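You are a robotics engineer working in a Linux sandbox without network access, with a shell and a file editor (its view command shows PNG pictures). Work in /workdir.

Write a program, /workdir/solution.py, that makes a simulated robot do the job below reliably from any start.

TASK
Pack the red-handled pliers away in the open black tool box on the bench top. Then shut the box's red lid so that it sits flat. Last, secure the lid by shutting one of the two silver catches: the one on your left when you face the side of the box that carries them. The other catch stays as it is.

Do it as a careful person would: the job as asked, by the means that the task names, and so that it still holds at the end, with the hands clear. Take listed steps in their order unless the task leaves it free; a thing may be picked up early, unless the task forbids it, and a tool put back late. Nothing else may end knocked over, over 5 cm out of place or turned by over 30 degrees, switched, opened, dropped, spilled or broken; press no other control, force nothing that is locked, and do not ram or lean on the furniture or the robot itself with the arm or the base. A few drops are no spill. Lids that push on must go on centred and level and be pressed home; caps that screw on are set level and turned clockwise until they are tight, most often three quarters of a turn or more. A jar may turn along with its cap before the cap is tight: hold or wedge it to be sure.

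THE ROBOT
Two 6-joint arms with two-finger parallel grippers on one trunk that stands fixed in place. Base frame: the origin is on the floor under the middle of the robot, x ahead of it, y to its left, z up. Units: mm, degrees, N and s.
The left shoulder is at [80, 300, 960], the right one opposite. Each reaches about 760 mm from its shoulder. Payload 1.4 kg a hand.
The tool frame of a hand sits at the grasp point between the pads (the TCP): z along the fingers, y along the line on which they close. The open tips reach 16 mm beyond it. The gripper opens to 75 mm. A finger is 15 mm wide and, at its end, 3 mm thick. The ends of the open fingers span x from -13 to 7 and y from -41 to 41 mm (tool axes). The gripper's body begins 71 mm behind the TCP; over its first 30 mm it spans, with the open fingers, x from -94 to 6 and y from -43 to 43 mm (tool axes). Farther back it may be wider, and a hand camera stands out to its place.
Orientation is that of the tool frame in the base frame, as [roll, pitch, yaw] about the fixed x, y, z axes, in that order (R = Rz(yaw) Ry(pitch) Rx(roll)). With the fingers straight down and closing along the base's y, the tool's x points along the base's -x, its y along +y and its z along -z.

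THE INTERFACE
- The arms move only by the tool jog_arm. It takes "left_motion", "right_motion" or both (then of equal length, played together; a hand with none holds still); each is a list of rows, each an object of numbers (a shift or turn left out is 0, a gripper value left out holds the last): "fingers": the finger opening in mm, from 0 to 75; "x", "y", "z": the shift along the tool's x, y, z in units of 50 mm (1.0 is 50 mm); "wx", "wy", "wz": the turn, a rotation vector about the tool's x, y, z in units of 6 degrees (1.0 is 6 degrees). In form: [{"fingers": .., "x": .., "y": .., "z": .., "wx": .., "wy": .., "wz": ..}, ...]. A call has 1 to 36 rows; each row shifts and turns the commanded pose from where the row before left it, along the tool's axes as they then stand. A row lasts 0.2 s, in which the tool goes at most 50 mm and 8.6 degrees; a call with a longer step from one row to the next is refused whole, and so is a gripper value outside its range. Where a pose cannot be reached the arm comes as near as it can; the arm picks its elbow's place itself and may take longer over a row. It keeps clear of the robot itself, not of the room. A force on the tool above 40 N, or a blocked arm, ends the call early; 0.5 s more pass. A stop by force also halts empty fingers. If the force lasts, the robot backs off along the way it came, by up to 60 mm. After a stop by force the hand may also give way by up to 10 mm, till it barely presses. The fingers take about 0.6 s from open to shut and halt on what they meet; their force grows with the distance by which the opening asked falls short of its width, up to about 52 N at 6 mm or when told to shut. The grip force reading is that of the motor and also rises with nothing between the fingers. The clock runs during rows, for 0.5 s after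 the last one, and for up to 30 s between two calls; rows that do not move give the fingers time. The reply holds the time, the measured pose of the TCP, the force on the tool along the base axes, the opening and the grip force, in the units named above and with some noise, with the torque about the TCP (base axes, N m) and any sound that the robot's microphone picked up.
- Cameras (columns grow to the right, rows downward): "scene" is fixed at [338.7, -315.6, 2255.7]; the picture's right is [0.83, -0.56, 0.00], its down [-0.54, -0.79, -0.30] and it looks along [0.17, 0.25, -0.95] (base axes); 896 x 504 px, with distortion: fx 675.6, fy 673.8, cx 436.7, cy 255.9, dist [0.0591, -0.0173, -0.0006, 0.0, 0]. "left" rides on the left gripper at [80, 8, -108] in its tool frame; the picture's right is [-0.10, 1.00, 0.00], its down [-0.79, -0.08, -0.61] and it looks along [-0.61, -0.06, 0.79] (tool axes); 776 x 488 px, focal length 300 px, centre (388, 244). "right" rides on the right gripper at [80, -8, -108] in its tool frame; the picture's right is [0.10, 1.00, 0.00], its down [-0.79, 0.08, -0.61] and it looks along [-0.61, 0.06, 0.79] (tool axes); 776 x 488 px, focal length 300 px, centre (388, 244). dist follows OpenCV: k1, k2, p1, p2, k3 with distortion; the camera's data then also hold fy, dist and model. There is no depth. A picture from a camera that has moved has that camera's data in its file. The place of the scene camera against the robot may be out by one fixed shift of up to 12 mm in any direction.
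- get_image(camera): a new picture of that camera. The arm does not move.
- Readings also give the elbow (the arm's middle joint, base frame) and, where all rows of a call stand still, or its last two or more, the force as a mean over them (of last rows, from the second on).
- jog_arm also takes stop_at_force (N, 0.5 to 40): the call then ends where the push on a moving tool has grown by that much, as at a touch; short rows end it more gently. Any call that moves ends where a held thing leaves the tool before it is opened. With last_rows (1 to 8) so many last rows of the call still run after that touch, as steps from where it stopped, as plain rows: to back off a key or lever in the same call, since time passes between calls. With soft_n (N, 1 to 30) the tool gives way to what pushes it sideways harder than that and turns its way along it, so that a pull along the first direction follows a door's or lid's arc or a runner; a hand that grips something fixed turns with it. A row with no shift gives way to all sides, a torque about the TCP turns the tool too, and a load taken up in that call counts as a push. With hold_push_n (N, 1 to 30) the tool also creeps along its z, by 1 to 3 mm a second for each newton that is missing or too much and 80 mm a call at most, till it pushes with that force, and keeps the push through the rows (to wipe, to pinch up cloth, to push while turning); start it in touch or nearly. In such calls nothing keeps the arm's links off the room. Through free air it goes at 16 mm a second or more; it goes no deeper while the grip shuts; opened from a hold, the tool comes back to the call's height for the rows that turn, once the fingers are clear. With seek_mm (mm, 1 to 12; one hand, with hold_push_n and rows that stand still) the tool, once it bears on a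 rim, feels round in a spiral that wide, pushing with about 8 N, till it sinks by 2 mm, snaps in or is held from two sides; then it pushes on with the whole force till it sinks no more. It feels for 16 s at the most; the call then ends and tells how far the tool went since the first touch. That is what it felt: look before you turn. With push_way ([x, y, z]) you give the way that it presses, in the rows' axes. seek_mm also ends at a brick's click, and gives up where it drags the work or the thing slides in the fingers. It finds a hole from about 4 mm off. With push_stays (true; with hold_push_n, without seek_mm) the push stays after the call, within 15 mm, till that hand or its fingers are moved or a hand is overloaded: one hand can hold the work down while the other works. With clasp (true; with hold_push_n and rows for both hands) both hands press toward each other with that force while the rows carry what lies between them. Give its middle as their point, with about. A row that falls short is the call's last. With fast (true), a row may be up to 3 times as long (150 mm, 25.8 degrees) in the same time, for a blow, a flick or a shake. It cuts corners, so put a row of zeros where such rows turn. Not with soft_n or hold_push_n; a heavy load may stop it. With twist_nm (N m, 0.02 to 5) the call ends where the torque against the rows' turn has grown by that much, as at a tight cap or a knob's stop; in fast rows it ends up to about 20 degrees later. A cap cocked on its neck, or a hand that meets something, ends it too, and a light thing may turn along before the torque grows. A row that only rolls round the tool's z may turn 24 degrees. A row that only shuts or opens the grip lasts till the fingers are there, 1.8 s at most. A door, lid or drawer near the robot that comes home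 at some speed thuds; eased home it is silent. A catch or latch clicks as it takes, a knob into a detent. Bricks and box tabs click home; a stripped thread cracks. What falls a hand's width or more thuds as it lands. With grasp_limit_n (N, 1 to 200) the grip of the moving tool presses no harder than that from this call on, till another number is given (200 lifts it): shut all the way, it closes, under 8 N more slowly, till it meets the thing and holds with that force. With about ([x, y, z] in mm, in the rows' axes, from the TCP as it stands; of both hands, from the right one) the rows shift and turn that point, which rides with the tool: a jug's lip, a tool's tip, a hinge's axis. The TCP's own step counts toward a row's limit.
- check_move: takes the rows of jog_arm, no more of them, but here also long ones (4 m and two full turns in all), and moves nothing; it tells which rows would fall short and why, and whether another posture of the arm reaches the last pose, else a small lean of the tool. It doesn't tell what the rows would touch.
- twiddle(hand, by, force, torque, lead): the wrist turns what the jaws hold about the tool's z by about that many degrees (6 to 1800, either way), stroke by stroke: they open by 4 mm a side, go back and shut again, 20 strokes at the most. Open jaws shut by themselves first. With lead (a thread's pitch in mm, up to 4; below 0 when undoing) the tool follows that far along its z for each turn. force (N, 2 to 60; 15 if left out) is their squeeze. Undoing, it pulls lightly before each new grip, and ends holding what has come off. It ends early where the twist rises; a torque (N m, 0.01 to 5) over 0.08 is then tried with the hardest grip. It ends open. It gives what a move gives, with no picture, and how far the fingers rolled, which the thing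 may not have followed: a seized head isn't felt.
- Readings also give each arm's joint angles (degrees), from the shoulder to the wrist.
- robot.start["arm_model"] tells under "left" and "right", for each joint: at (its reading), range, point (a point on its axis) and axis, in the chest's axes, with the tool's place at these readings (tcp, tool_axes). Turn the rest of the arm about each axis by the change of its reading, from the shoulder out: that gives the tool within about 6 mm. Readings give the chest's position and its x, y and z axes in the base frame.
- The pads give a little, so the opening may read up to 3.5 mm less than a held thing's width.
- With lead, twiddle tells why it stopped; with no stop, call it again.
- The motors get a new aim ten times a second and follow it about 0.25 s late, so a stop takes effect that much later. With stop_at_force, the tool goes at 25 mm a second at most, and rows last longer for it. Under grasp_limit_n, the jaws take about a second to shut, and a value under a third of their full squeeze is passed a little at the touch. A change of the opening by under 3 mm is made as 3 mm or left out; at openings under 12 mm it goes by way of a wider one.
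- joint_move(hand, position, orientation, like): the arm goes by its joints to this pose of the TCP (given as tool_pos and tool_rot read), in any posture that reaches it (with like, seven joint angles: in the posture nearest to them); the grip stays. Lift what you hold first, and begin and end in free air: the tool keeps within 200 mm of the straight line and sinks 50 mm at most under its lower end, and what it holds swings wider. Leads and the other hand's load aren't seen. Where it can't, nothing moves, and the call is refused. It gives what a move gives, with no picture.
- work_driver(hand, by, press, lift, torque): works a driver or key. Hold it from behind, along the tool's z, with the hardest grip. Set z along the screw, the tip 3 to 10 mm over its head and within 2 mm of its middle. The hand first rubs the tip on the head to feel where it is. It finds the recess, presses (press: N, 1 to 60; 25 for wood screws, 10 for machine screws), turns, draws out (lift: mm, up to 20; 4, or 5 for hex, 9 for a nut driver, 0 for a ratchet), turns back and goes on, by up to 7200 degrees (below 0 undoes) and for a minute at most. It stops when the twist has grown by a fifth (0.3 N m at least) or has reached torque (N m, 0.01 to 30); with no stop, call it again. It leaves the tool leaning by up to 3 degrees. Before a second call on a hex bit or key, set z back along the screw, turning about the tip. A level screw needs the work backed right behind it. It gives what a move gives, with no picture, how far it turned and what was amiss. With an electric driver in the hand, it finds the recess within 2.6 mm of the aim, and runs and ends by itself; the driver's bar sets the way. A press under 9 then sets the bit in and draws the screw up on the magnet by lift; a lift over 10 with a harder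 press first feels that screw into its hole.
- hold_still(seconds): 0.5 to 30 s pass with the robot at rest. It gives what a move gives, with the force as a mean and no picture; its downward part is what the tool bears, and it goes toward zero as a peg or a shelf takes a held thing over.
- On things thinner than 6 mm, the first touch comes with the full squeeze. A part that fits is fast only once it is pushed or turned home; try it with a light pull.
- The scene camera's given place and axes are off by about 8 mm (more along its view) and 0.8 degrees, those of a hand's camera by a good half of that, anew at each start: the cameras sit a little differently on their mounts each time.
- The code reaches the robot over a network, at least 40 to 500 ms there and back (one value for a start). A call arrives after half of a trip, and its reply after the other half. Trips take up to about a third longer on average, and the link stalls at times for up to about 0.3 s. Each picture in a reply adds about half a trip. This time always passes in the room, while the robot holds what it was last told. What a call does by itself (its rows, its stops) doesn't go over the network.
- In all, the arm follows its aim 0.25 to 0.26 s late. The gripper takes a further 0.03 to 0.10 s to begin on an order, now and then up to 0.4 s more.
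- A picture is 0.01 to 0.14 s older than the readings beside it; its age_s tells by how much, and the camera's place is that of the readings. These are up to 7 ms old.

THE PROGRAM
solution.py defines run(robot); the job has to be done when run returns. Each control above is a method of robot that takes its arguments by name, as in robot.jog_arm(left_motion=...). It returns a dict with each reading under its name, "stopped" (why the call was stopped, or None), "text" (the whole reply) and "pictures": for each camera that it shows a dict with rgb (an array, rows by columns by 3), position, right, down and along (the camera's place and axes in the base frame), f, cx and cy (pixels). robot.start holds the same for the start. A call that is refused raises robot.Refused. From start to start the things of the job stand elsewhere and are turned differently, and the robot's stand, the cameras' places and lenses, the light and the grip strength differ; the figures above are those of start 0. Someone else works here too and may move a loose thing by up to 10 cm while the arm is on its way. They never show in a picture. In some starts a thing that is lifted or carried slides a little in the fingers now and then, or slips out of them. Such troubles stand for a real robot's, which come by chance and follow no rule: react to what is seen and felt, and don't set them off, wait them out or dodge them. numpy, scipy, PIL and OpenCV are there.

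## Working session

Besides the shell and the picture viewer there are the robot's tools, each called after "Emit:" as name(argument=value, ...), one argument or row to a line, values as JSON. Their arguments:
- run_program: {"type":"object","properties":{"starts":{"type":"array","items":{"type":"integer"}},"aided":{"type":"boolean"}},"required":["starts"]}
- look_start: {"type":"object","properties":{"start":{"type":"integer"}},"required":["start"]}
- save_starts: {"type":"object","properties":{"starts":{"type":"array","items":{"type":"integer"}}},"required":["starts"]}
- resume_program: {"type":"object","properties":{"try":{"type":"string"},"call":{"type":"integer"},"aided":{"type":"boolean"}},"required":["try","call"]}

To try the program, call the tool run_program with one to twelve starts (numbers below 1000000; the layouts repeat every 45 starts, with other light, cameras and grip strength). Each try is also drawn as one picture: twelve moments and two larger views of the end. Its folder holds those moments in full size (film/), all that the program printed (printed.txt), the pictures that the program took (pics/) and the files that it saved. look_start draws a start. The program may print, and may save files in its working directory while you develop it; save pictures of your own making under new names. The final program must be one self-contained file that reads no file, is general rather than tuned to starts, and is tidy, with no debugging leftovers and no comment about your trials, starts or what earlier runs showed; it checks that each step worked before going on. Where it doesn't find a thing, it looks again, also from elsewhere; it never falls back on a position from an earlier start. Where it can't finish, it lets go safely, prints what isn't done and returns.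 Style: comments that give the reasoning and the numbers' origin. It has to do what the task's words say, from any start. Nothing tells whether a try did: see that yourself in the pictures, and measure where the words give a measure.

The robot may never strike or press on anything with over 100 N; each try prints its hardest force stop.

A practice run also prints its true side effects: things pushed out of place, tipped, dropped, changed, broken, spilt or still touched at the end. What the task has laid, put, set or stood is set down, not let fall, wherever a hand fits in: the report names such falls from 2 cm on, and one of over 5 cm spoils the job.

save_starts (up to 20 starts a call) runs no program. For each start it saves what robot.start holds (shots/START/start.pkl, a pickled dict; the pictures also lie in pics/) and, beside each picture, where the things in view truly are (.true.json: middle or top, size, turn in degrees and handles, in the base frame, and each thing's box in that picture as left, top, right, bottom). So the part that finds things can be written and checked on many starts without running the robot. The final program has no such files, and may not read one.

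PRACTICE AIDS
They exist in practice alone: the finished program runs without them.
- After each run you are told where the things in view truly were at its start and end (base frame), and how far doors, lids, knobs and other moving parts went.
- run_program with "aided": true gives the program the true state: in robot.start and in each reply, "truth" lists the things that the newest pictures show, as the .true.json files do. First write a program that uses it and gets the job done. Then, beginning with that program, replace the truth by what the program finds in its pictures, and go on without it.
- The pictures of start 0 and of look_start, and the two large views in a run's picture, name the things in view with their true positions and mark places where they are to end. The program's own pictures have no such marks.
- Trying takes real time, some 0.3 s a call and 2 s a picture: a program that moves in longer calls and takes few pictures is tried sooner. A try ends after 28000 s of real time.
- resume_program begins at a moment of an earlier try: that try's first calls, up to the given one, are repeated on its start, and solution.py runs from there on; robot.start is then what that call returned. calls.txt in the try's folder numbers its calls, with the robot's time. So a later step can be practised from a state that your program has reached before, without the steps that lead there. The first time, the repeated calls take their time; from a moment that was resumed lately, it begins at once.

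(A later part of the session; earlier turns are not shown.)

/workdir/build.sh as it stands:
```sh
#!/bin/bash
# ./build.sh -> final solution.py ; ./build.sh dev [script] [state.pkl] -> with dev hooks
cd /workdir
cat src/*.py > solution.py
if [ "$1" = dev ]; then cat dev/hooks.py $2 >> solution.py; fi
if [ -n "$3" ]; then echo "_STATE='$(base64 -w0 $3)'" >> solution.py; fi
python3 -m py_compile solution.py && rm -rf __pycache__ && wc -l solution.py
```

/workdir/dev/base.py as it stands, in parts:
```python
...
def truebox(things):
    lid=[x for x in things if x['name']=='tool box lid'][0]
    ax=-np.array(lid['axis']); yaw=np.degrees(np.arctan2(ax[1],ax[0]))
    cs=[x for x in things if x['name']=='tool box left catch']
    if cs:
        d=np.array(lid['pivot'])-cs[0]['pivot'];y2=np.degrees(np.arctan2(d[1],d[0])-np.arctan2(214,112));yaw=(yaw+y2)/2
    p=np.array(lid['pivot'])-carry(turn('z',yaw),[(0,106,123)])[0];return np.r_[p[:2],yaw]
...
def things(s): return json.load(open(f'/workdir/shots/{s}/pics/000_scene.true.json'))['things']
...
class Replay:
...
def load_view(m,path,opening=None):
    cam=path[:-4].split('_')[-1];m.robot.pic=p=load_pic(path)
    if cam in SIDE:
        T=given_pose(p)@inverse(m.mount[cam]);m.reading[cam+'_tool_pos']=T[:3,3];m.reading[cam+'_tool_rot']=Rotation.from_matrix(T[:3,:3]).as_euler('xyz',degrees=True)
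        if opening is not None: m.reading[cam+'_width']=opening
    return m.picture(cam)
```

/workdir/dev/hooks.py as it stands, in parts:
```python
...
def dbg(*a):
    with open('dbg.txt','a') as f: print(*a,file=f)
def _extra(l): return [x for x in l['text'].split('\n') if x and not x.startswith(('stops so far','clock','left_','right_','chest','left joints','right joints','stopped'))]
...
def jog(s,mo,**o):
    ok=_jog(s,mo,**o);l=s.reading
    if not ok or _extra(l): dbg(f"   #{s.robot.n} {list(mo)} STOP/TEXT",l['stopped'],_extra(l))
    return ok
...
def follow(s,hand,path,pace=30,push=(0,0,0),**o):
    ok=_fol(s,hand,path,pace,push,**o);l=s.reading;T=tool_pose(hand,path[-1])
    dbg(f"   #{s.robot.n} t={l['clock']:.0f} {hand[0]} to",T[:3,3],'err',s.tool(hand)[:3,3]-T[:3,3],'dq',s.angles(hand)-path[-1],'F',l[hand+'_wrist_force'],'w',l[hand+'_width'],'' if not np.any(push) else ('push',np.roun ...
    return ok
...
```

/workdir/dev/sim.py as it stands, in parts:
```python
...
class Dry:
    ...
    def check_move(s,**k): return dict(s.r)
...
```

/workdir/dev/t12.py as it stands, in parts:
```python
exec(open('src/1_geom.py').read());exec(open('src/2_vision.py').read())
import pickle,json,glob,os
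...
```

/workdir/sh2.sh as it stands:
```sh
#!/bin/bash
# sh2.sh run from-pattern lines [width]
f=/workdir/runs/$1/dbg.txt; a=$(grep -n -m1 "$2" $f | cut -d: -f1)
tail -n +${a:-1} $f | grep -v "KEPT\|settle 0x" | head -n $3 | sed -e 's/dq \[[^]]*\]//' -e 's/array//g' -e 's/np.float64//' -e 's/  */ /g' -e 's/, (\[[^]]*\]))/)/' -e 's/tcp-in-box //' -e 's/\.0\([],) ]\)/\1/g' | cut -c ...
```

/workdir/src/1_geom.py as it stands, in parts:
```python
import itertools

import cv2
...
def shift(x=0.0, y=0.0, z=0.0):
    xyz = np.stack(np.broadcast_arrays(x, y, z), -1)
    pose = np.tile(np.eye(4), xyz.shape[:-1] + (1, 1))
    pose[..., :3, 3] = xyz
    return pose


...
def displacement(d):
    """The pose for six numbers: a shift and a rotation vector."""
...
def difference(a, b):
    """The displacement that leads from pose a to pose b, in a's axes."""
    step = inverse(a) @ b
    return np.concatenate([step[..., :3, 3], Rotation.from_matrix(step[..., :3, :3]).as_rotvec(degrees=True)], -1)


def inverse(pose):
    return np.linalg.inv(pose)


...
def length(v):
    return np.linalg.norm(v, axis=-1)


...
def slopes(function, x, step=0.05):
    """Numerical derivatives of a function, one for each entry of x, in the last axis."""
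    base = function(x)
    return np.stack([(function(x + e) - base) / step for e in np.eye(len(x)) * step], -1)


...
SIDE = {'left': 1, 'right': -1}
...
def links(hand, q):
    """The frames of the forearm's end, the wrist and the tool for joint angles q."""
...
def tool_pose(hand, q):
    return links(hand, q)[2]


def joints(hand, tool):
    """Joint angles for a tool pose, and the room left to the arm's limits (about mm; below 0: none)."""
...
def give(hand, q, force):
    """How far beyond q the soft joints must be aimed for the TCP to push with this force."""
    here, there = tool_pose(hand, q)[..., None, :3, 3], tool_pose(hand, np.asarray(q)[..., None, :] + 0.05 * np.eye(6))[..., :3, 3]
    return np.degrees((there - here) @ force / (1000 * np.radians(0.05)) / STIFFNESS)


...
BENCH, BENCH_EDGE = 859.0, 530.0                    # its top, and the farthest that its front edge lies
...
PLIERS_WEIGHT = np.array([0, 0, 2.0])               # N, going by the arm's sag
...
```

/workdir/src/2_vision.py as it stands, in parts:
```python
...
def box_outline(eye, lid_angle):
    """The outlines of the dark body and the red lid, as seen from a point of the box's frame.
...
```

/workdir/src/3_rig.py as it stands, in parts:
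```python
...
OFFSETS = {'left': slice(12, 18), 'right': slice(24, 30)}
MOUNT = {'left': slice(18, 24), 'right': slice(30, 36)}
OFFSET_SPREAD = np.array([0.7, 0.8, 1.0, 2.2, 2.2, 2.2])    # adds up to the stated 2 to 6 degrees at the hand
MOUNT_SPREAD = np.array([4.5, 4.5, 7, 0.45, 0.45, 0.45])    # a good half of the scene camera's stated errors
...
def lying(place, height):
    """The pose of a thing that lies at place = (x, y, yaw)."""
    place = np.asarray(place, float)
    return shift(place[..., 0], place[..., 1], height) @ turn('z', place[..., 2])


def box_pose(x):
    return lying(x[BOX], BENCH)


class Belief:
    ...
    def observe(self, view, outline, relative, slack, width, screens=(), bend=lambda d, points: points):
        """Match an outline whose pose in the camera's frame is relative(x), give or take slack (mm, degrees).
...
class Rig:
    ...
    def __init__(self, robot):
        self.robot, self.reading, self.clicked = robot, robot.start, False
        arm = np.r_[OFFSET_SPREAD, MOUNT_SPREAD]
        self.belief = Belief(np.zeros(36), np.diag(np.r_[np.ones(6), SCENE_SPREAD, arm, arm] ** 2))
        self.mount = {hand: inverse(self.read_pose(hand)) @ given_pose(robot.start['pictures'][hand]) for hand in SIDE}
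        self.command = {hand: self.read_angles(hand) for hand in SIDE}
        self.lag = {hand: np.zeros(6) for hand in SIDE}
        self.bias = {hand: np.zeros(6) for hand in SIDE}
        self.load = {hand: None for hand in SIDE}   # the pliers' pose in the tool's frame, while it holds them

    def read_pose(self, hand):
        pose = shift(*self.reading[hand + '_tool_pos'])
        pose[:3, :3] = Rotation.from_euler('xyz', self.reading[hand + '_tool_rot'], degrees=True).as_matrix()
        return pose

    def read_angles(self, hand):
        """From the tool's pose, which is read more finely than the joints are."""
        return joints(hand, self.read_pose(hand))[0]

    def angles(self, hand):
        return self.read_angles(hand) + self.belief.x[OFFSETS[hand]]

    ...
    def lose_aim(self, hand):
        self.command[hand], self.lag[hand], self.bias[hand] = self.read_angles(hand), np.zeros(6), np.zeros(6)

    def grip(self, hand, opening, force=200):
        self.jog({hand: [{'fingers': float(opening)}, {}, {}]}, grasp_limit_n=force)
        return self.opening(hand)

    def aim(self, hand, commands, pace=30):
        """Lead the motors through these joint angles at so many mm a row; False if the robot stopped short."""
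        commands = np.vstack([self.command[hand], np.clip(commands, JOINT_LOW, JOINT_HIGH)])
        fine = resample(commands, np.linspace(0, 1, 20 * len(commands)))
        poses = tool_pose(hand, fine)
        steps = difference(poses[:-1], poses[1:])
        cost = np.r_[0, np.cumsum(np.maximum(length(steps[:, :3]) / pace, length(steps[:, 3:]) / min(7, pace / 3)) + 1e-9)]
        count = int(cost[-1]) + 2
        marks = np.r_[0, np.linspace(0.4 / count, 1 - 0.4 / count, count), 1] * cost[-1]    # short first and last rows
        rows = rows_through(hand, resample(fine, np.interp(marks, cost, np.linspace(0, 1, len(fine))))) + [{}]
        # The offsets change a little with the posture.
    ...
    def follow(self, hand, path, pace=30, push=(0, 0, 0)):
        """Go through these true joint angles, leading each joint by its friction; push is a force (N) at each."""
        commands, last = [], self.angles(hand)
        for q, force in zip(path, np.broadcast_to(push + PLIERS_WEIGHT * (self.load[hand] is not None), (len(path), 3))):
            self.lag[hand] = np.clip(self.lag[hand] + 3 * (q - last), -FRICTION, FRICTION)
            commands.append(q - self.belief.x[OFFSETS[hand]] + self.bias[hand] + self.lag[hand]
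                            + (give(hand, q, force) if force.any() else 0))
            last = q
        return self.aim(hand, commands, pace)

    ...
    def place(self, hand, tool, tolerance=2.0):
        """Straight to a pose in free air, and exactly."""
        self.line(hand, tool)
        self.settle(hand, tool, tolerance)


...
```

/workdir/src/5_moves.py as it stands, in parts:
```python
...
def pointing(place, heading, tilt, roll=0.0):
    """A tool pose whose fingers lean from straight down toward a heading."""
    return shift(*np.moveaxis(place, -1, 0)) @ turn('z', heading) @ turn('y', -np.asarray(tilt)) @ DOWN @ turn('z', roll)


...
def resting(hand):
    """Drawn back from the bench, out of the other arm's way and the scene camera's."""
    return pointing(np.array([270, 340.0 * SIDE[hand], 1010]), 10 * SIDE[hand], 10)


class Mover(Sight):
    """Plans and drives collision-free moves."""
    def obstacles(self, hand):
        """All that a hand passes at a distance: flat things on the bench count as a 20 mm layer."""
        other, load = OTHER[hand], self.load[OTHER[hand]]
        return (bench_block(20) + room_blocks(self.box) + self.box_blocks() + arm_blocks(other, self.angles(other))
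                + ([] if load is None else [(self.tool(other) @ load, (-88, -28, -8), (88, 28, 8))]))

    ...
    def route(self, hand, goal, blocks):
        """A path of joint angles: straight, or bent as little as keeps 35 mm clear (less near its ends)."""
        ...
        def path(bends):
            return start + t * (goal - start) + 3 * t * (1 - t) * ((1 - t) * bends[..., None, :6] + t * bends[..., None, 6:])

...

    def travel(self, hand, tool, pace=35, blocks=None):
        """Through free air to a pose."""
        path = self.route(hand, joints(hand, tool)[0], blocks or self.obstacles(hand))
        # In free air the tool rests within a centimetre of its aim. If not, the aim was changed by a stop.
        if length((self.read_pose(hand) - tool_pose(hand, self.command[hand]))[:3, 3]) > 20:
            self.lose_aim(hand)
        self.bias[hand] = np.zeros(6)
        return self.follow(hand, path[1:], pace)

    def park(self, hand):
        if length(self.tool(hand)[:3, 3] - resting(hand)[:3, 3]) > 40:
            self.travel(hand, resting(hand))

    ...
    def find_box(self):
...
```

View /tmp/m.png

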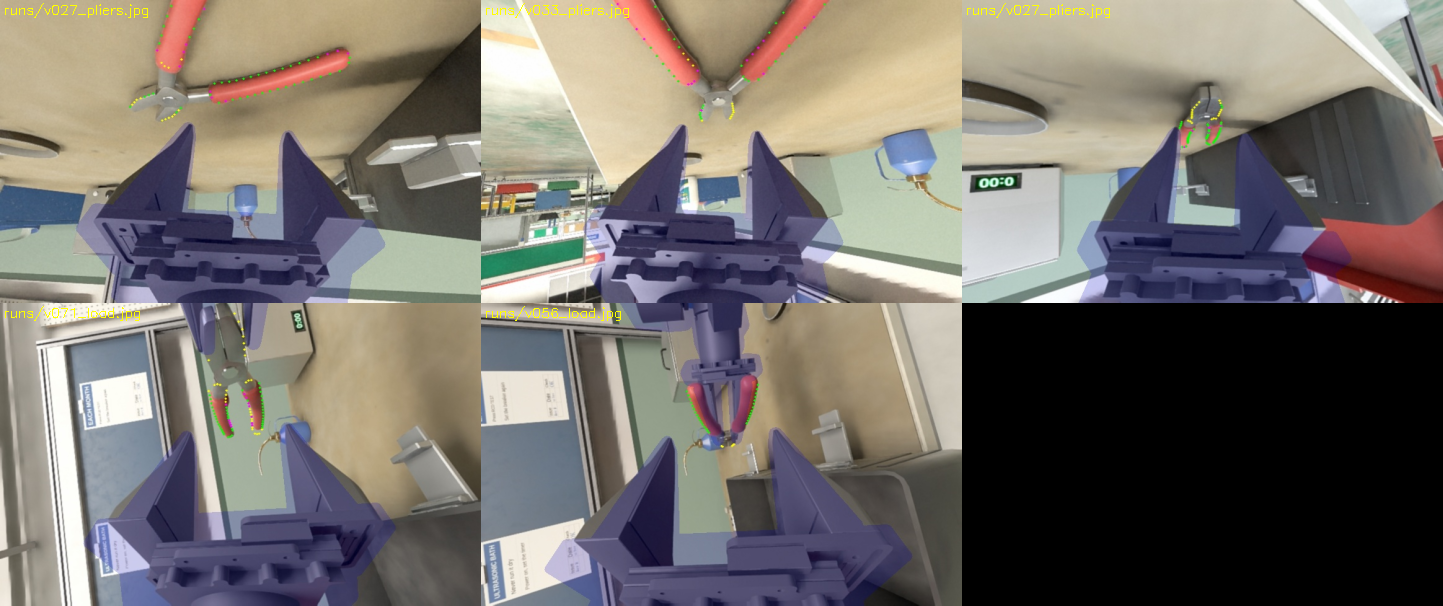

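```bash
cd /workdir && ./sh2.sh 034_start1 "== hold_box" 30 125; ./sh2.sh 034_start19 "== hold_box" 16 125
```

```text
== hold_box #94
 #95 grip left (50,) {} -> 49.5 0.1
 #96 t=220 l to [ 565.2 287.2 1053.5] err [-1.7 -0.4 1. ] F [-11.8, -5, -4] w 49.5 
 #97 look left True (56, 93) tries 1 box [710.2 160. 2.4] moved [-0.8 1. -2. ] [ 0.7 0.1 -0.4 0.1 2. 2. ]
 #98 t=222 l to [ 582.9 262.9 1033. ] err [-0. -0. 0.2] F [-2.8, 0.2, 0.8] w 49.5 
 #99 t=225 l to [ 587.3 256.1 1027.2] err [-3.5 2.8 1.6] F [-7.5, 1.6, 2.5] w 49.8 ('push', [0, -2, -4])
 #100 truth pliers@[743, 164, 872]/165.0/1 x lid=-0 catch=90 ol box@[708, 163, 921]/2.0/0
== raise_catch #100 [77.5 72.7 69.4 80.3 89.7]
 #101 grip right (0,) {} -> 0 37.5
 #102 t=231 r to [592.7 -65.2 931.2] err [ 9.4 4.5 32.1] F [-11.5, -1.7, -0.6] w 0 
 #103 look right True (52, 57) tries 1 box [710. 160.1 2.4] moved [-0.1 -0.6 0.5] [-0.6 0.7 -0.8 1.9 -0.3 -1.4]
 #104 t=234 r to [602.7 -8.8 913.3] err [11.6 1.5 45.5] F [0.6, -1.6, 1] w 0 
 #105 t=238 r to [602.2 13.5 994.7] err [ 3. 1.8 34. ] F [-0.3, -0.2, -0.3] w 0 
 #106 t=241 r to [602.8 -0.5 993.7] err [ 2.5 2.6 26.1] F [2.3, 1.4, -1.2] w 0 
 #107 truth x lid=-0 catch=90 ol box@[708, 163, 921]/2.0/0
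== press_catch #107 [77.5 72.7 69.4 80.3 89.7]
 #108 t=243 r to [ 602.9 -3.7 1010.5] err [ 1.4 2.7 25.1] F [7.2, 1.7, -0.2] w 0 
 #109 t=246 r to [ 602.4 9.3 1011.4] err [-2.5 7.2 32.4] F [-1.8, -1.3, 2] w 0 ('push', [-0, 1, 0])
 #110 t=249 r to [602.9 -1.8 984.7] err [ 2.7 3.6 36.1] F [-2.7, -0.5, 1.7] w 0 
 #111 t=253 r to [602.3 11.1 985.6] err [-0.7 7.8 34.9] F [-1.8, -1.8, 2.6] w 0 ('push', [-0, 1, 0])
 #112 t=256 r to [602.8 -1.3 977.5] err [ 3.6 3.4 29.5] F [2.3, 1.1, 0.2] w 0 
 #113 t=260 r to [602.3 11.6 978.4] err [ 0.2 8.2 30.2] F [-12.3, -3.6, 1.3] w 0 ('push', [-0, 1, 0])
 #114 t=262 r to [602.8 -1.5 979.8] err [ 3.4 3.4 25.6] F [5.9, 0.3, 0.5] w 0 
 #115 t=266 r to [602.3 11.5 980.7] err [-0. 8.2 32.7] F [-1.6, -1, 1.3] w 0 ('push', [-0, 1, 0])
 #116 t=268 r to [ 602.3 19.6 1013.4] err [-6.9 17.2 17.5] F [-7.9, -3.4, -1.1] w 0 ('push', [-0, 5, 0])
 #117 t=269 r to [ 595.3 36.8 1030.9] err [ 1.1 0.1 20.3] F [-3.9, -2.6, -0.6] w 0 
 #118 t=272 r to [ 590.7 -13. 1029.1] err [-0.2 1.7 25.3] F [6.6, 1.3, -1.5] w 0 
 #119 truth x lid=-0 catch=90 ol box@[708, 163, 921]/2.0/0
 #120 t=274 l to [ 585.1 255.2 1028.8] err [0.2 0.3 0.9] F [-0.9, 1.8, 1.8] w 50.1 
 #121 t=276 l to [ 562.9 289.4 1057.8] err [-0.3 -1.3 -2.2] F [-4.5, -2.7, -2.9] w 49.5 
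== hold_box #115
 #116 grip left (50,) {} -> 50.5 0.1
 #117 t=279 l to [ 517.6 206. 1056.2] err [-1.4 0.6 -1. ] F [-2.1, -0.7, -0.6] w 50.5 
 #118 look left True (46, 63) tries 1 box [683.5 126.9 22. ] moved [ 0. -0.4 0.4] [-0.5 0.5 -0.6 0.6 -1.7 0.3]
 #119 t=281 l to [ 533.8 184.5 1034.2] err [0.3 1. 1.6] F [-2.8, 0.4, 0.4] w 50.5 
 #120 t=284 l to [ 538.5 178.3 1027.9] err [-1.1 -1.6 0.2] F [-3.2, 1.8, 2.6] w 49.9 ('push', [1, -2, -4])
 #121 truth pliers@[634, 126, 872]/-178.0/179 x lid=-0 catch=90 ol box@[682, 130, 921]/22.0/0
== raise_catch #121 [50.2 74.1 69.7 60. 95. ]
 #122 grip right (0,) {} -> 0 45.8
 #123 t=290 r to [ 616.5 -122.8 929.4] err [12.6 2.1 35.1] F [-8.2, -0.2, -1.1] w 0 
 #124 look right True (75, 76) tries 1 box [683.6 128.4 22.1] moved [-1. -2.6 -0.1] [ 0.1 0. 0. -0.3 1.1 -1.1]
 #125 t=294 r to [634.5 -66.4 913. ] err [15.4 -0.9 47.1] F [-8.6, -2, 2.2] w 0 
 #126 t=297 r to [627.5 -46. 993.7] err [ 7.3 0.2 37. ] F [-6.6, -0.1, 2.1] w 0 
 #127 t=300 r to [632.8 -59. 992.7] err [ 5.6 1.6 34. ] F [-2, 0.8, -0.2] w 0 
 #128 truth x lid=-0 catch=90 ol box@[682, 130, 921]/22.0/0
== press_catch #128 [50.2 74.1 69.7 60. 95. ]
```

```bash
cd /workdir && cat > dev/x20.py <<'EOF'
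def jm(m,hand):
    P=tool_pose(hand,m.command[hand]);t0=m.reading['clock'];b=m.read_pose(hand)
    try:
        m.reading=m.robot.joint_move(hand=hand,position=P[:3,3].tolist(),orientation=Rotation.from_matrix(P[:3,:3]).as_euler('xyz',degrees=True).tolist(),like=list(m.reading[hand+'_joint angles']))
        dbg('JM',round(m.reading['clock']-t0,1),'s moved',difference(b,m.read_pose(hand)),'off aim',difference(P,m.read_pose(hand)),m.reading['stopped'],_extra(m.reading),list(m.reading['pictures']) if 'pictures' in m.reading else None)
    except m.robot.Refused as e: dbg('JM refused',e)
def go(m,hand,T):
    m.follow(hand,m.route(hand,joints(hand,T)[0],m.obstacles(hand))[1:],35)
def run(robot):
    m=Mover(robot);m.find_box();m.park('left')
    A=resting('right');B=pointing(np.array([600,-260,1000.]),40,65,80)
    for k in range(2):
        go(m,'right',A);go(m,'right',B)
    go(m,'right',A);dbg('corrupt');m.jog({'right':[{'x':.3,'wy':.5},{}]});go(m,'right',B);go(m,'right',A)
    jm(m,'right');go(m,'right',B);jm(m,'right');go(m,'right',A);go(m,'right',B)
    dbg('corrupt');m.jog({'right':[{'y':.3,'wx':.5},{}]});jm(m,'right');go(m,'right',A);go(m,'right',B)
    dbg(m.robot.check_move(right_motion=[{'x':.1}])['text'])
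    dbg('other hand kept?');go(m,'left',pointing(np.array([450,300,1150.]),0,40,0));jm(m,'right');go(m,'left',resting('left'));go(m,'left',pointing(np.array([450,300,1150.]),0,40,0))
EOF
./build.sh dev dev/x20.py
```

```text
1697 solution.py
```

Emit:
run_program(
  starts=[1],
  aided=true,
)

```text
start 1: the program ran to its end; ended at 62 s after 27 calls; force stops 0; side effects: none; picture: runs/035_start1/film.png
truly, at the start (base frame, mm): pliers middle [684.0, -76.0, 868.0], turned 1.0 degrees; tool box top [708.0, 163.0, 863.0], turned 2.0 degrees; tool box lid middle [701.0, 338.0, 1078.0], turned to 105.0 degrees (shut 0.0, open 105.0); tool box left catch middle [602.0, 15.0, 939.0], turned to 90.0 degrees (shut 0.0, open 90.0); oily hose clamp middle [630.0, -376.0, 866.0], turned 0.0 degrees; oily hose clamp middle [630.0, -506.0, 866.0], turned 0.0 degrees; rubber mallet middle [600.0, 550.0, 889.0], turned -80.0 degrees; tool box middle [708.0, 163.0, 921.0], turned 2.0 degrees
truly, at the end (base frame, mm): pliers middle [684.0, -76.0, 868.0], turned 1.0 degrees; tool box top [708.0, 163.0, 863.0], turned 2.0 degrees; tool box lid middle [701.0, 338.0, 1078.0], turned to 105.0 degrees (shut 0.0, open 105.0); tool box left catch middle [602.0, 15.0, 939.0], turned to 90.0 degrees (shut 0.0, open 90.0); oily hose clamp middle [630.0, -376.0, 866.0], turned 0.0 degrees; oily hose clamp middle [630.0, -506.0, 866.0], turned 0.0 degrees; rubber mallet middle [600.0, 550.0, 889.0], turned -80.0 degrees; tool box right catch middle [826.0, 25.0, 939.0], turned to 90.0 degrees (shut 0.0, open 90.0); tool box middle [708.0, 163.0, 921.0], turned 2.0 degrees; ultrasonic bath timer knob middle [906.0, -504.0, 892.0], turned to 0.0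 degrees (shut 0.0, open 270.0); ultrasonic bath power button middle [912.0, -565.0, 886.0], slid to -0.0 (shut 0.0, open 2.0)
truly, parts that move: tool box lid turns from 0 (shut) to 105 (open) degrees: 105 at the start, 105 to 105 on the way, 105 at the end; tool box left catch turns from 0 (shut) to 90 (open) degrees: 90 at the start, 90 to 90 on the way, 90 at the end; tool box right catch turns from 0 (shut) to 90 (open) degrees: 90 at the start, 90 to 90 on the way, 90 at the end; ultrasonic bath timer knob turns from 0 (shut) to 270 (open) degrees: 0 at the start, 0 to 0 on the way, 0 at the end; ultrasonic bath power button slides from 0 (shut) to 2 (open) mm: -0 at the start, -0 to -0 on the way, -0 at the end
```

```bash
cd /workdir && tail -n +5 runs/035_start1/dbg.txt | sed 's/F \[.*//; s/  */ /g' | cut -c1-330
```

```text
 #5 t=9 l to [ 270. 340. 1010.] err [ 1.3 0.4 -0.2] dq [ 0.1 0.1 -0. -0.3 0.2 -0.1] 
 #6 t=11 r to [ 270. -340. 1010.] err [ 0.2 0.2 -0.3] dq [ 0.1 -0.1 0.1 -0.2 -0. -0. ] 
 #7 t=14 r to [ 600. -260. 1000.] err [-1.7 -0.4 0.7] dq [-0.1 -0.4 0.2 0.3 0. -0.4] 
 #8 t=18 r to [ 270. -340. 1010.] err [-1.8 0.8 -0.5] dq [ 0.1 -0.1 0.2 0.3 -0.1 -0.2] 
 #9 t=21 r to [ 600. -260. 1000.] err [-1.1 -0.2 1.8] dq [ 0. -0.5 0.2 0.4 0.4 0. ] 
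 #10 t=24 r to [ 270. -340. 1010.] err [-1.8 1. -0.2] dq [ 0.2 -0.2 0.2 0.3 0.1 0.1] 
corrupt
 #12 t=29 r to [ 600. -260. 1000.] err [-17.3 3.1 -17.9] dq [ 0.1 -1.8 5.4 -0.4 0.5 -0.4] 
 #13 t=32 r to [ 270. -340. 1010.] err [-16.2 3.3 -2.7] dq [ 0.1 -0.7 1.3 2.6 0. -0. ] 
JM 0.8 s moved [-9.6 -0.3 0.7 0.4 -2.2 -0.3] off aim [3.7 0.7 1.5 0.1 0.6 0. ] None [] []
 #15 t=36 r to [ 600. -260. 1000.] err [-0.5 -0.6 2.1] dq [-0. -0.5 0.4 -0.2 0.3 0.2] 
JM 0.8 s moved [-0.3 0.1 -0. -0. -0. -0.1] off aim [ 1.6 1.5 -2.2 0.4 -0.4 -0.2] None [] []
 #17 t=41 r to [ 270. -340. 1010.] err [-0.1 1.1 0.9] dq [ 0.1 -0.2 -0. 0.1 -0.2 -0.1] 
 #18 t=44 r to [ 600. -260. 1000.] err [-0.4 -0.3 1.1] dq [-0. -0.3 0.2 -0.1 0.1 0.1] 
corrupt
JM 0.9 s moved [ 0.1 -11.5 3. -2.4 -0.2 -0.7] off aim [ 0.1 6. -0.5 0.1 -0.3 -0.7] None [] []
 #21 t=49 r to [ 270. -340. 1010.] err [-0.1 0.1 -0.2] dq [-0.1 0.2 -0.1 0.2 -0.2 -0. ] 
 #22 t=53 r to [ 600. -260. 1000.] err [-0.1 -0.8 0.7] dq [-0.1 -0. -0.2 0.4 -0. -0.2] 
every row is in reach
other hand kept?
 #24 t=56 l to [ 450. 300. 1150.] err [ 0.6 0.6 -0.6] dq [-0.2 -0.1 0.3 -0.3 -0.3 0.1] 
JM 0.8 s moved [-0. 0. -0. 0. 0. -0.] off aim [ 1.5 0.3 -1.5 0.4 -0. -0.1] None [] []
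 #26 t=59 l to [ 270. 340. 1010.] err [0.1 0. 0.5] dq [ 0.2 0.3 -0.4 0.3 0.3 0.1] 
 #27 t=62 l to [ 450. 300. 1150.] err [ 1.2 -1.3 -0.6] dq [ 0.1 0.1 0.1 -0.3 -0.2 0.2] 
```

```bash
cd /workdir && python3 - <<'EOF'
s=open('src/3_rig.py').read()
s=s.replace("""        self.load = {hand: None""","""        self.astray = {hand: False for hand in SIDE}
        self.load = {hand: None""")
s=s.replace("""        self.command[hand], self.lag[hand], self.bias[hand] = self.read_angles(hand), np.zeros(6), np.zeros(6)
""","""        self.command[hand], self.lag[hand], self.bias[hand] = self.read_angles(hand), np.zeros(6), np.zeros(6)
        self.astray[hand] = True

    def fix_aim(self, hand):
        \"\"\"Rows are steps from the aim, which a stop leaves unknown by the joints' sag. A joint move sets it outright.\"\"\"
        self.lose_aim(hand)
        self.command[hand] += give(hand, self.angles(hand), self.weight(hand))
        pose = tool_pose(hand, self.command[hand])
        with contextlib.suppress(self.robot.Refused):       # at the very end of the arm's reach
            self.reading = self.robot.joint_move(hand=hand, position=pose[:3, 3].tolist(), like=list(self.reading[hand + '_joint angles']),
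                                                 orientation=Rotation.from_matrix(pose[:3, :3]).as_euler('xyz', degrees=True).tolist())
            self.astray[hand] = bool(self.reading['stopped'])

    def weight(self, hand):
        return PLIERS_WEIGHT * (self.load[hand] is not None)
""")
s=s.replace("push + PLIERS_WEIGHT * (self.load[hand] is not None)","push + self.weight(hand)")
s=s.replace("""            commands.append(q - self.belief.x[OFFSETS[hand]] + self.bias[hand] + self.lag[hand]
                            + (give(hand, q, force) if force.any() else 0))""","""            commands.append(q - self.belief.x[OFFSETS[hand]] + self.bias[hand] + self.lag[hand] + give(hand, q, force))""")
open('src/3_rig.py','w').write(s)
s=open('src/1_geom.py').read()
s=s.replace("import itertools\n","import contextlib\nimport itertools\n")
open('src/1_geom.py','w').write(s)
s=open('src/5_moves.py').read()
s=s.replace("""        path = self.route(hand, joints(hand, tool)[0], blocks or self.obstacles(hand))
        # In free air the tool rests within a centimetre of its aim. If not, the aim was changed by a stop.
        if length((self.read_pose(hand) - tool_pose(hand, self.command[hand]))[:3, 3]) > 20:
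            self.lose_aim(hand)
        self.bias[hand] = np.zeros(6)
        return self.follow(hand, path[1:], pace)
""","""        if self.astray[hand]:
            self.fix_aim(hand)
        self.bias[hand] = np.zeros(6)
        return self.follow(hand, self.route(hand, joints(hand, tool)[0], self.obstacles(hand))[1:], pace)
""").replace("def travel(self, hand, tool, pace=35, blocks=None):","def travel(self, hand, tool, pace=35):")
open('src/5_moves.py','w').write(s)
EOF
grep -n "travel(" src/*.py | grep -c blocks; ls runs/034_start9/pics | head -30 | tr '\n' ' '
cat > dev/t43.py <<'EOF'
# free camera fits for all hand pictures with the box open and unmoved
exec(open('/workdir/dev/base.py').read())
import re
out=[]
for run in sys.argv[2:]:
    n=int(run.split('start')[1]);fs=sorted(glob.glob(f'/workdir/runs/{run}/state_*.pkl'),key=lambda f:int(re.findall(r'(\d+)\.pkl',f)[0]))
    d,x,c,_=pickle.load(open(fs[-1],'rb'));last=int(re.findall(r'(\d+)\.pkl',fs[-1])[0])
    log=open(f'/workdir/runs/{run}/dbg.txt').read()
    looks=[(int(a),b,int(f)) for a,b,f in re.findall(r' #(\d+) look (left|right) True \((\d+),',log) if int(a)<=last and int(f)>=45]
    m=Mover.__new__(Mover);m.__dict__.update(d);m.belief=Belief(x,c);m.robot=Replay();m.lid=105.
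    for h in SIDE:
        T=resting(h);m.reading[h+'_tool_pos']=T[:3,3];m.reading[h+'_tool_rot']=Rotation.from_matrix(T[:3,:3]).as_euler('xyz',degrees=True)
    for k,h,f in looks:
        p=glob.glob(f'/workdir/runs/{run}/pics/{k:03d}_{h}.png')
        if not p: print('no pic',run,k);continue
        for o in SIDE:
            T=resting(o);m.reading[o+'_tool_pos']=T[:3,3];m.reading[o+'_tool_rot']=Rotation.from_matrix(T[:3,:3]).as_euler('xyz',degrees=True)
        v=load_view(m,p[0],75.);q=m.read_angles(h)
        best=None
        for sl in ((2,.4),(5,1.2)):
            ma,_=m.belief.observe(v,lambda eye:box_outline(eye,105.),lambda x:inverse(v.pose_for(x))@box_pose(x),sl,5)
            if best is None or ma.found>best.found: best=ma
        rel=best.place(best.d);J=slopes(lambda dd:difference(rel,best.place(dd)),best.d,0.01)[:,:6];Ji=np.linalg.inv(J);info=Ji.T@best.information[:6,:6]@Ji
        out.append(dict(run=run,n=n,k=k,h=h,q=q,rel=rel,info=info,found=int(best.found),seen=best.seen,mount=m.mount[h],x=x,was=f))
    print(run,[(o['h'][0],o['was'],o['found'],o['seen']) for o in out if o['run']==run],flush=True)
pickle.dump(out,open(sys.argv[1],'wb'))
EOF
(OMP_NUM_THREADS=1 python3 dev/t43.py /tmp/f1.pkl 033_start0 033_start3 033_start4 034_start1 034_start2 034_start6 034_start7 > /tmp/a.txt 2>&1 &  OMP_NUM_THREADS=1 python3 dev/t43.py /tmp/f2.pkl 034_start8 034_start9 034_start11 034_start16 034_start19 034_start24 034_start28 > /tmp/b.txt 2>&1; wait); cat /tmp/a.txt /tmp/b.txt | tr -d "',"
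```

```text
0
000_left.json 000_left.png 000_right.json 000_right.png 000_scene.json 000_scene.png 001_scene.json 001_scene.png 005_scene.json 005_scene.png 010_left.json 010_left.png 012_left.json 012_left.png 015_left.json 015_left.png 020_right.json 020_right.png 023_right.json 023_right.png 026_right.json 026_right.png 029_scene.json 029_scene.png 032_right.json 032_right.png 036_right.json 036_right.png 045_scene.json 045_scene.png no pic 033_start0 8
no pic 033_start0 12
no pic 033_start0 16
no pic 033_start0 18
no pic 033_start0 27
no pic 033_start0 39
no pic 033_start0 51
no pic 033_start0 75
033_start0 [(l 74 138 156) (r 82 102 119)]
no pic 033_start3 8
no pic 033_start3 16
no pic 033_start3 18
no pic 033_start3 20
no pic 033_start3 22
no pic 033_start3 24
no pic 033_start3 33
no pic 033_start3 58
no pic 033_start3 69
033_start3 [(l 98 107 117) (l 189 100 123) (r 96 79 106)]
no pic 033_start4 8
no pic 033_start4 16
no pic 033_start4 18
no pic 033_start4 20
no pic 033_start4 48
no pic 033_start4 71
033_start4 [(l 135 121 170) (l 100 136 142) (r 46 15 22)]
no pic 034_start1 8
no pic 034_start1 16
no pic 034_start1 18
no pic 034_start1 20
no pic 034_start1 77
034_start1 [(l 171 112 128) (l 168 177 188)]
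no pic 034_start2 8
no pic 034_start2 12
no pic 034_start2 16
no pic 034_start2 18
no pic 034_start2 20
no pic 034_start2 49
no pic 034_start2 63
034_start2 [(l 98 170 187)]
no pic 034_start6 8
no pic 034_start6 16
no pic 034_start6 18
no pic 034_start6 20
no pic 034_start6 35
no pic 034_start6 38
no pic 034_start6 44
no pic 034_start6 80
034_start6 [(l 95 164 179) (l 167 95 109)]
no pic 034_start7 8
no pic 034_start7 16
no pic 034_start7 18
no pic 034_start7 22
no pic 034_start7 24
no pic 034_start7 26
no pic 034_start7 40
no pic 034_start7 69
no pic 034_start7 79
no pic 034_start7 81
034_start7 [(l 108 111 122) (l 164 103 121) (r 89 120 136)]
no pic 034_start8 8
no pic 034_start8 12
no pic 034_start8 16
no pic 034_start8 18
no pic 034_start8 20
no pic 034_start8 37
no pic 034_start8 62
no pic 034_start8 73
034_start8 [(l 171 174 198)]
no pic 034_start9 8
no pic 034_start9 16
no pic 034_start9 18
034_start9 [(l 98 106 123) (l 122 102 104) (r 71 104 117) (r 58 48 66)]
no pic 034_start11 8
no pic 034_start11 16
no pic 034_start11 18
no pic 034_start11 38
no pic 034_start11 44
no pic 034_start11 69
034_start11 [(l 102 170 185) (l 132 104 107) (r 96 92 119)]
no pic 034_start16 8
no pic 034_start16 16
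no pic 034_start16 18
no pic 034_start16 22
no pic 034_start16 24
no pic 034_start16 26
no pic 034_start16 56
034_start16 [(l 80 105 124) (l 159 81 101) (r 69 88 99) (r 54 50 108)]
no pic 034_start19 8
no pic 034_start19 12
no pic 034_start19 16
no pic 034_start19 18
no pic 034_start19 20
no pic 034_start19 38
no pic 034_start19 58
034_start19 [(l 88 105 115)]
no pic 034_start24 8
no pic 034_start24 16
no pic 034_start24 18
no pic 034_start24 65
034_start24 [(l 97 186 200) (l 117 100 109) (r 109 76 101) (r 68 0 0)]
no pic 034_start28 8
no pic 034_start28 12
no pic 034_start28 16
no pic 034_start28 18
no pic 034_start28 20
no pic 034_start28 52
034_start28 [(l 119 129 151) (r 63 115 144) (r 111 88 106)]
```

```bash
cd /workdir && python3 - <<'EOF'
s=open('dev/t43.py').read()
s=s.replace("""        p=glob.glob(f'/workdir/runs/{run}/pics/{k:03d}_{h}.png')
""","""        ev=[int(a) for a in re.findall(r' #(\\d+) (?:look left|see_load|fit_lid)' if h=='left' else r' #(\\d+) look right',log)]
        p=sorted(glob.glob(f'/workdir/runs/{run}/pics/*_{h}.png'))[1:][ev.index(k):]
""")
open('dev/t43.py','w').write(s)
EOF
(OMP_NUM_THREADS=1 python3 dev/t43.py /tmp/f1.pkl 033_start0 033_start3 033_start4 034_start1 034_start2 034_start6 034_start7 > /tmp/a.txt 2>&1 &  OMP_NUM_THREADS=1 python3 dev/t43.py /tmp/f2.pkl 034_start8 034_start9 034_start11 034_start16 034_start19 034_start24 034_start28 > /tmp/b.txt 2>&1; wait); cat /tmp/a.txt /tmp/b.txt | tr -d "',"
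```

```text
033_start0 [(l 135 138 156) (l 74 92 109) (l 104 106 109) (r 100 102 119) (r 101 111 125) (r 82 100 114) (r 93 94 102) (r 96 97 109) (r 95 105 120) (r 73 80 90)]
033_start3 [(l 111 107 117) (l 98 100 123) (l 189 188 219) (r 123 126 127) (r 61 75 90) (r 71 79 106) (r 134 134 143) (r 70 90 128) (r 96 117 121) (r 65 65 66) (l 71 63 68) (l 87 82 88)]
033_start4 [(l 121 121 170) (l 135 136 142) (l 100 103 118) (r 110 112 122) (r 110 108 118) (r 82 83 110) (r 70 74 78) (r 46 47 53) (r 75 72 89)]
034_start1 [(l 115 112 128) (l 171 177 188) (l 168 171 183) (r 142 140 154) (r 86 98 119) (r 94 97 113) (l 73 73 90)]
034_start2 [(l 170 170 187) (l 98 103 107) (l 80 82 93) (r 66 65 94) (r 79 105 110) (r 94 95 119) (r 69 67 70) (r 94 93 93)]
034_start6 [(l 164 164 179) (l 95 95 109) (l 167 165 187) (r 131 131 141) (r 107 123 130) (r 108 112 124) (r 55 55 62) (r 48 37 45) (r 74 96 106) (l 80 83 86)]
034_start7 [(l 113 111 122) (l 108 103 121) (l 164 165 183) (r 116 120 136) (r 100 88 105) (r 89 96 118) (r 135 135 151) (r 119 118 142) (r 119 119 129) (r 52 40 46) (l 51 51 51) (l 48 58 84) (l 56 60 85)]
034_start8 [(l 173 174 198) (l 171 173 190) (l 163 166 181) (r 143 143 169) (r 102 102 114) (r 96 94 110) (r 50 40 41) (l 75 76 76) (l 85 87 88)]
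034_start9 [(l 104 106 123) (l 98 102 104) (l 122 128 131) (r 103 104 117) (r 99 100 112) (r 71 83 94) (r 58 60 68)]
034_start11 [(l 168 170 185) (l 102 104 107) (l 132 140 148) (r 87 92 119) (r 113 114 123) (r 96 96 114) (r 48 51 55) (r 51 51 55) (l 72 72 74)]
034_start16 [(l 117 105 124) (l 80 81 101) (l 159 161 196) (r 89 88 99) (r 70 70 87) (r 69 86 100) (r 114 115 127) (r 76 50 108) (r 103 104 112) (r 54 54 64) (r 45 56 62)]
034_start19 [(l 105 105 115) (l 88 81 96) (l 84 92 93) (r 99 100 134) (r 122 125 156) (r 83 85 96) (r 56 45 52) (r 76 76 86)]
034_start24 [(l 187 186 200) (l 97 100 109) (l 117 116 118) (r 76 76 101) (r 114 112 131) (r 109 108 118) (r 68 68 68) (r 80 76 92)]
034_start28 [(l 117 129 151) (l 119 123 135) (l 111 112 118) (r 94 95 130) (r 100 115 144) (r 86 88 106) (r 63 60 74) (r 111 106 115) (r 71 73 83)]
```

```bash
cd /workdir && cat > dev/t44.py <<'EOF'
exec(open('/workdir/dev/base.py').read())
from scipy.optimize import least_squares
D=pickle.load(open('/tmp/f1.pkl','rb'))+pickle.load(open('/tmp/f2.pkl','rb'));D=[o for o in D if o['found']/o['seen']>.68]
runs=sorted({o['run'] for o in D})
def grav(h,q):
    # unit gravity torque pattern: 1 kg at the hand, 1 kg at the forearm
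    def z(q):
        f,w,t=links(h,q);return 0.8*(t@shift(-40,0,-110))[2,3]+0.6*w[2,3]+0.8*(f@shift(-120))[2,3]
    return -slopes(z,q,0.05)*180/np.pi/1000*9.81
for o in D:
    o['g']=grav(o['h'],o['q']);C=np.linalg.inv(o['info']+1e-6*np.eye(6))
    o['C']=C
def fit(flex,slack,show=False):
    tot=[];X=[];R=[]
    for run in runs:
        O=[o for o in D if o['run']==run];tb=truebox(things(O[0]['n']))
        def pred(o,x):
            i=0 if o['h']=='left' else 12
            return inverse(tool_pose(o['h'],o['q']+x[i:i+6]+flex*o['g'])@o['mount']@displacement(x[i+6:i+12]))@lying(tb+x[24:27],BENCH)
        W=[]
        for o in O:
            # slack about the camera
            A=slopes(lambda d:difference(o['rel'],inverse(displacement(d))@o['rel']),np.zeros(6),.01)
            W.append(np.linalg.inv(np.linalg.cholesky(o['C']+A@np.diag(np.repeat(slack,3)**2)@A.T)))
        sp=np.r_[OFFSET_SPREAD,MOUNT_SPREAD,OFFSET_SPREAD,MOUNT_SPREAD,.5,.5,.2]
        x0=np.r_[np.zeros(6),O[0]['x'][MOUNT['left']],np.zeros(6),O[0]['x'][MOUNT['right']],0,0,0];sp[6:12]=sp[18:24]=(1,1,1,.3,.3,.3)
        def res(x): return np.concatenate([w@difference(o['rel'],pred(o,x)) for o,w in zip(O,W)]+[(x-x0)/sp])
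        s=least_squares(res,x0,loss='soft_l1',max_nfev=8);tot.append(s.cost);X.append(s.x)
        if show:
            for o in O:
                e=difference(inverse(o['rel']),inverse(pred(o,s.x)));R.append(e)
                if run=='033_start3': print(o['h'],o['k'],e,o['q'])
    if show: print('offsets mean',np.mean([np.r_[x[:6]] for x in X]+[x[12:18] for x in X],0).round(2),'sd',np.std([x[:6] for x in X]+[x[12:18] for x in X],0).round(2),'resid median',np.median(np.abs(R),0).round(2),'90%',np.percentile(np.abs(R),90,0).round(2))
    return round(sum(tot))
np.set_printoptions(precision=2)
print(len(D),fit(np.zeros(6),(1,.25),True))
for j,vals in ((1,(-.15,.15,.3)),(2,(-.2,.2,.4)),(3,(-.6,.6,1.2)),(4,(-.8,.8)),(5,(-2,2))):
    for v in vals:
        f=np.zeros(6);f[j]=v;print(j,v,fit(f,(1,.25)),flush=True)
EOF
python3 dev/t44.py
```

```text
left 8 [ 5.25 -1.66 -0.59 -0.09 -0.46  0.14] [ 23.77   8.81  67.03  66.28 104.9  -29.54]
left 10 [ 0.51 -2.82  1.33 -0.15 -0.22 -0.15] [ 27.7   13.8   64.51  70.96 109.12 -55.65]
left 12 [ 2.98  0.98  6.61 -0.73  0.04 -0.76] [-30.     8.66  77.    76.03  37.82 -97.61]
right 16 [-5.03  5.33 -0.85  0.34  0.81  0.36] [ 26.29  -5.78  77.56  56.67  78.66 -44.58]
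right 18 [-13.65  -3.14   0.58  -0.43   0.3    0.15] [ 63.98  36.03  50.03  50.8  137.57 -98.63]
right 20 [-4.28  0.46 -1.35 -0.05  0.59  0.08] [ 19.87  18.81  54.81  61.53  64.68 -57.85]
right 22 [-6.04  4.16 -2.12  0.44  0.77  0.33] [ 30.08  -4.19  62.47  73.07  85.45 -39.08]
right 24 [-14.14  -8.72   0.47  -0.71   0.73   0.12] [ 70.09  41.25  32.84  67.82 144.43 -92.63]
right 26 [ 3.05  0.76 -0.26 -0.12 -0.59 -0.25] [-0.29 36.89 47.24 71.12 26.87 62.46]
right 33 [-2.95  2.28  1.75  0.74  0.78 -0.16] [-10.59  24.82  92.65  33.1   68.1  -33.46]
left 58 [ 3.18  7.41  4.86 -0.36  0.54  0.34] [17.36 51.46 33.26 44.14 87.71 -1.  ]
left 69 [ 9.51 -5.34 -3.64 -0.44 -1.04 -0.35] [ 39.45  30.75  53.39  76.71 122.8  -58.65]
offsets mean [ 0.17 -0.06 -0.02  0.2   0.48 -0.73] sd [0.62 0.76 0.42 1.32 1.65 1.96] resid median [1.59 1.35 0.85 0.17 0.22 0.16] 90% [5.81 3.62 2.81 0.5  0.59 0.43]
129 355
1 -0.15 464
1 0.15 391
1 0.3 530
2 -0.2 384
2 0.2 374
2 0.4 394
3 -0.6 363
3 0.6 343
3 1.2 365
4 -0.8 361
4 0.8 367
5 -2 358
5 2 353
```

```bash
cd /workdir && cat > dev/t45.py <<'EOF'
exec(open('/workdir/dev/t44.py').read().split('def fit(')[0])
def seq(drift,slack,base=None):
    E=[];P_=[]
    for run in runs:
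        O=[o for o in D if o['run']==run];tb=truebox(things(O[0]['n']))
        def pred(o,x):
            i=0 if o['h']=='left' else 12;j=27 if o['h']=='left' else 33;S=shift(60,300*SIDE[o['h']],960)
            return inverse(S@displacement(x[j:j+6])@inverse(S)@tool_pose(o['h'],o['q']+x[i:i+6])@o['mount']@displacement(x[i+6:i+12]))@lying(tb+x[24:27],BENCH)
        b=np.repeat(base or (1e-3,1e-3),3)
        sp=np.r_[OFFSET_SPREAD,1,1,1,.3,.3,.3,OFFSET_SPREAD,1,1,1,.3,.3,.3,18,18,.7,b,b]
        x=np.r_[np.zeros(6),O[0]['x'][MOUNT['left']],np.zeros(6),O[0]['x'][MOUNT['right']],np.zeros(15)];P=np.diag(sp**2);cnt={'left':0,'right':0};last={}
        for o in O:
            i=0 if o['h']=='left' else 12
            if o['h'] in last: P[i:i+6,i:i+6]+=np.diag(OFFSET_SPREAD**2*(200+6*length(o['q']-last[o['h']]))/drift)
            last[o['h']]=o['q'];e0=pred(o,x);H=slopes(lambda y:difference(e0,pred(o,y)),x)
            R=o['C']+np.diag(np.repeat(slack,3)**2);K=P@H.T@np.linalg.inv(H@P@H.T+R)
            def tcp(rel): return (inverse(rel)@inverse(o['mount']))[:3,3]
            before=length(tcp(e0)-tcp(o['rel']));x=x+K@difference(e0,o['rel']);P=P-K@H@P;after=length(tcp(pred(o,x))-tcp(o['rel']))
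            if cnt[o['h']]>=3 and o['found']>60: E.append(before);P_.append(after)
            cnt[o['h']]+=1
    print(drift,slack,base,'before',np.percentile(E,(50,90,100)),'after',np.percentile(P_,(50,90,100)),len(E),flush=True)
for d in (60000,20000,7000):
    for s in ((1,.2),(.5,.1)): seq(d,s)
for b in ((3,.001),(.001,.6),(3,.6)): seq(60000,(1,.2),b);seq(20000,(1,.2),b)
EOF
python3 dev/t45.py
```

```text
60000 (1, 0.2) None before [ 3.6  6.1 11.2] after [1.7 3.6 9.7] 30
60000 (0.5, 0.1) None before [ 3.5  5.5 11.4] after [ 1.8  3.6 10. ] 30
20000 (1, 0.2) None before [ 3.7  6.7 11.9] after [1.7 3.3 9.3] 30
20000 (0.5, 0.1) None before [ 3.5  6.1 12.3] after [1.4 3.  9.6] 30
7000 (1, 0.2) None before [ 3.7  6.5 12.4] after [1.3 3.1 8.7] 30
7000 (0.5, 0.1) None before [ 3.6  6.8 12.8] after [1.1 3.  9. ] 30
60000 (1, 0.2) (3, 0.001) before [ 3.4  6.2 12.1] after [ 1.7  4.1 10.8] 30
20000 (1, 0.2) (3, 0.001) before [ 3.3  5.5 12.3] after [1.5 2.7 9.7] 30
60000 (1, 0.2) (0.001, 0.6) before [ 3.4  6.6 11.6] after [ 1.6  3.7 10. ] 30
20000 (1, 0.2) (0.001, 0.6) before [ 3.4  6.9 12.3] after [1.4 3.  9.6] 30
60000 (1, 0.2) (3, 0.6) before [ 3.4  5.9 12.3] after [ 1.4  3.6 10.7] 30
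20000 (1, 0.2) (3, 0.6) before [ 3.3  6.2 12.8] after [ 1.3  2.9 10. ] 30
```

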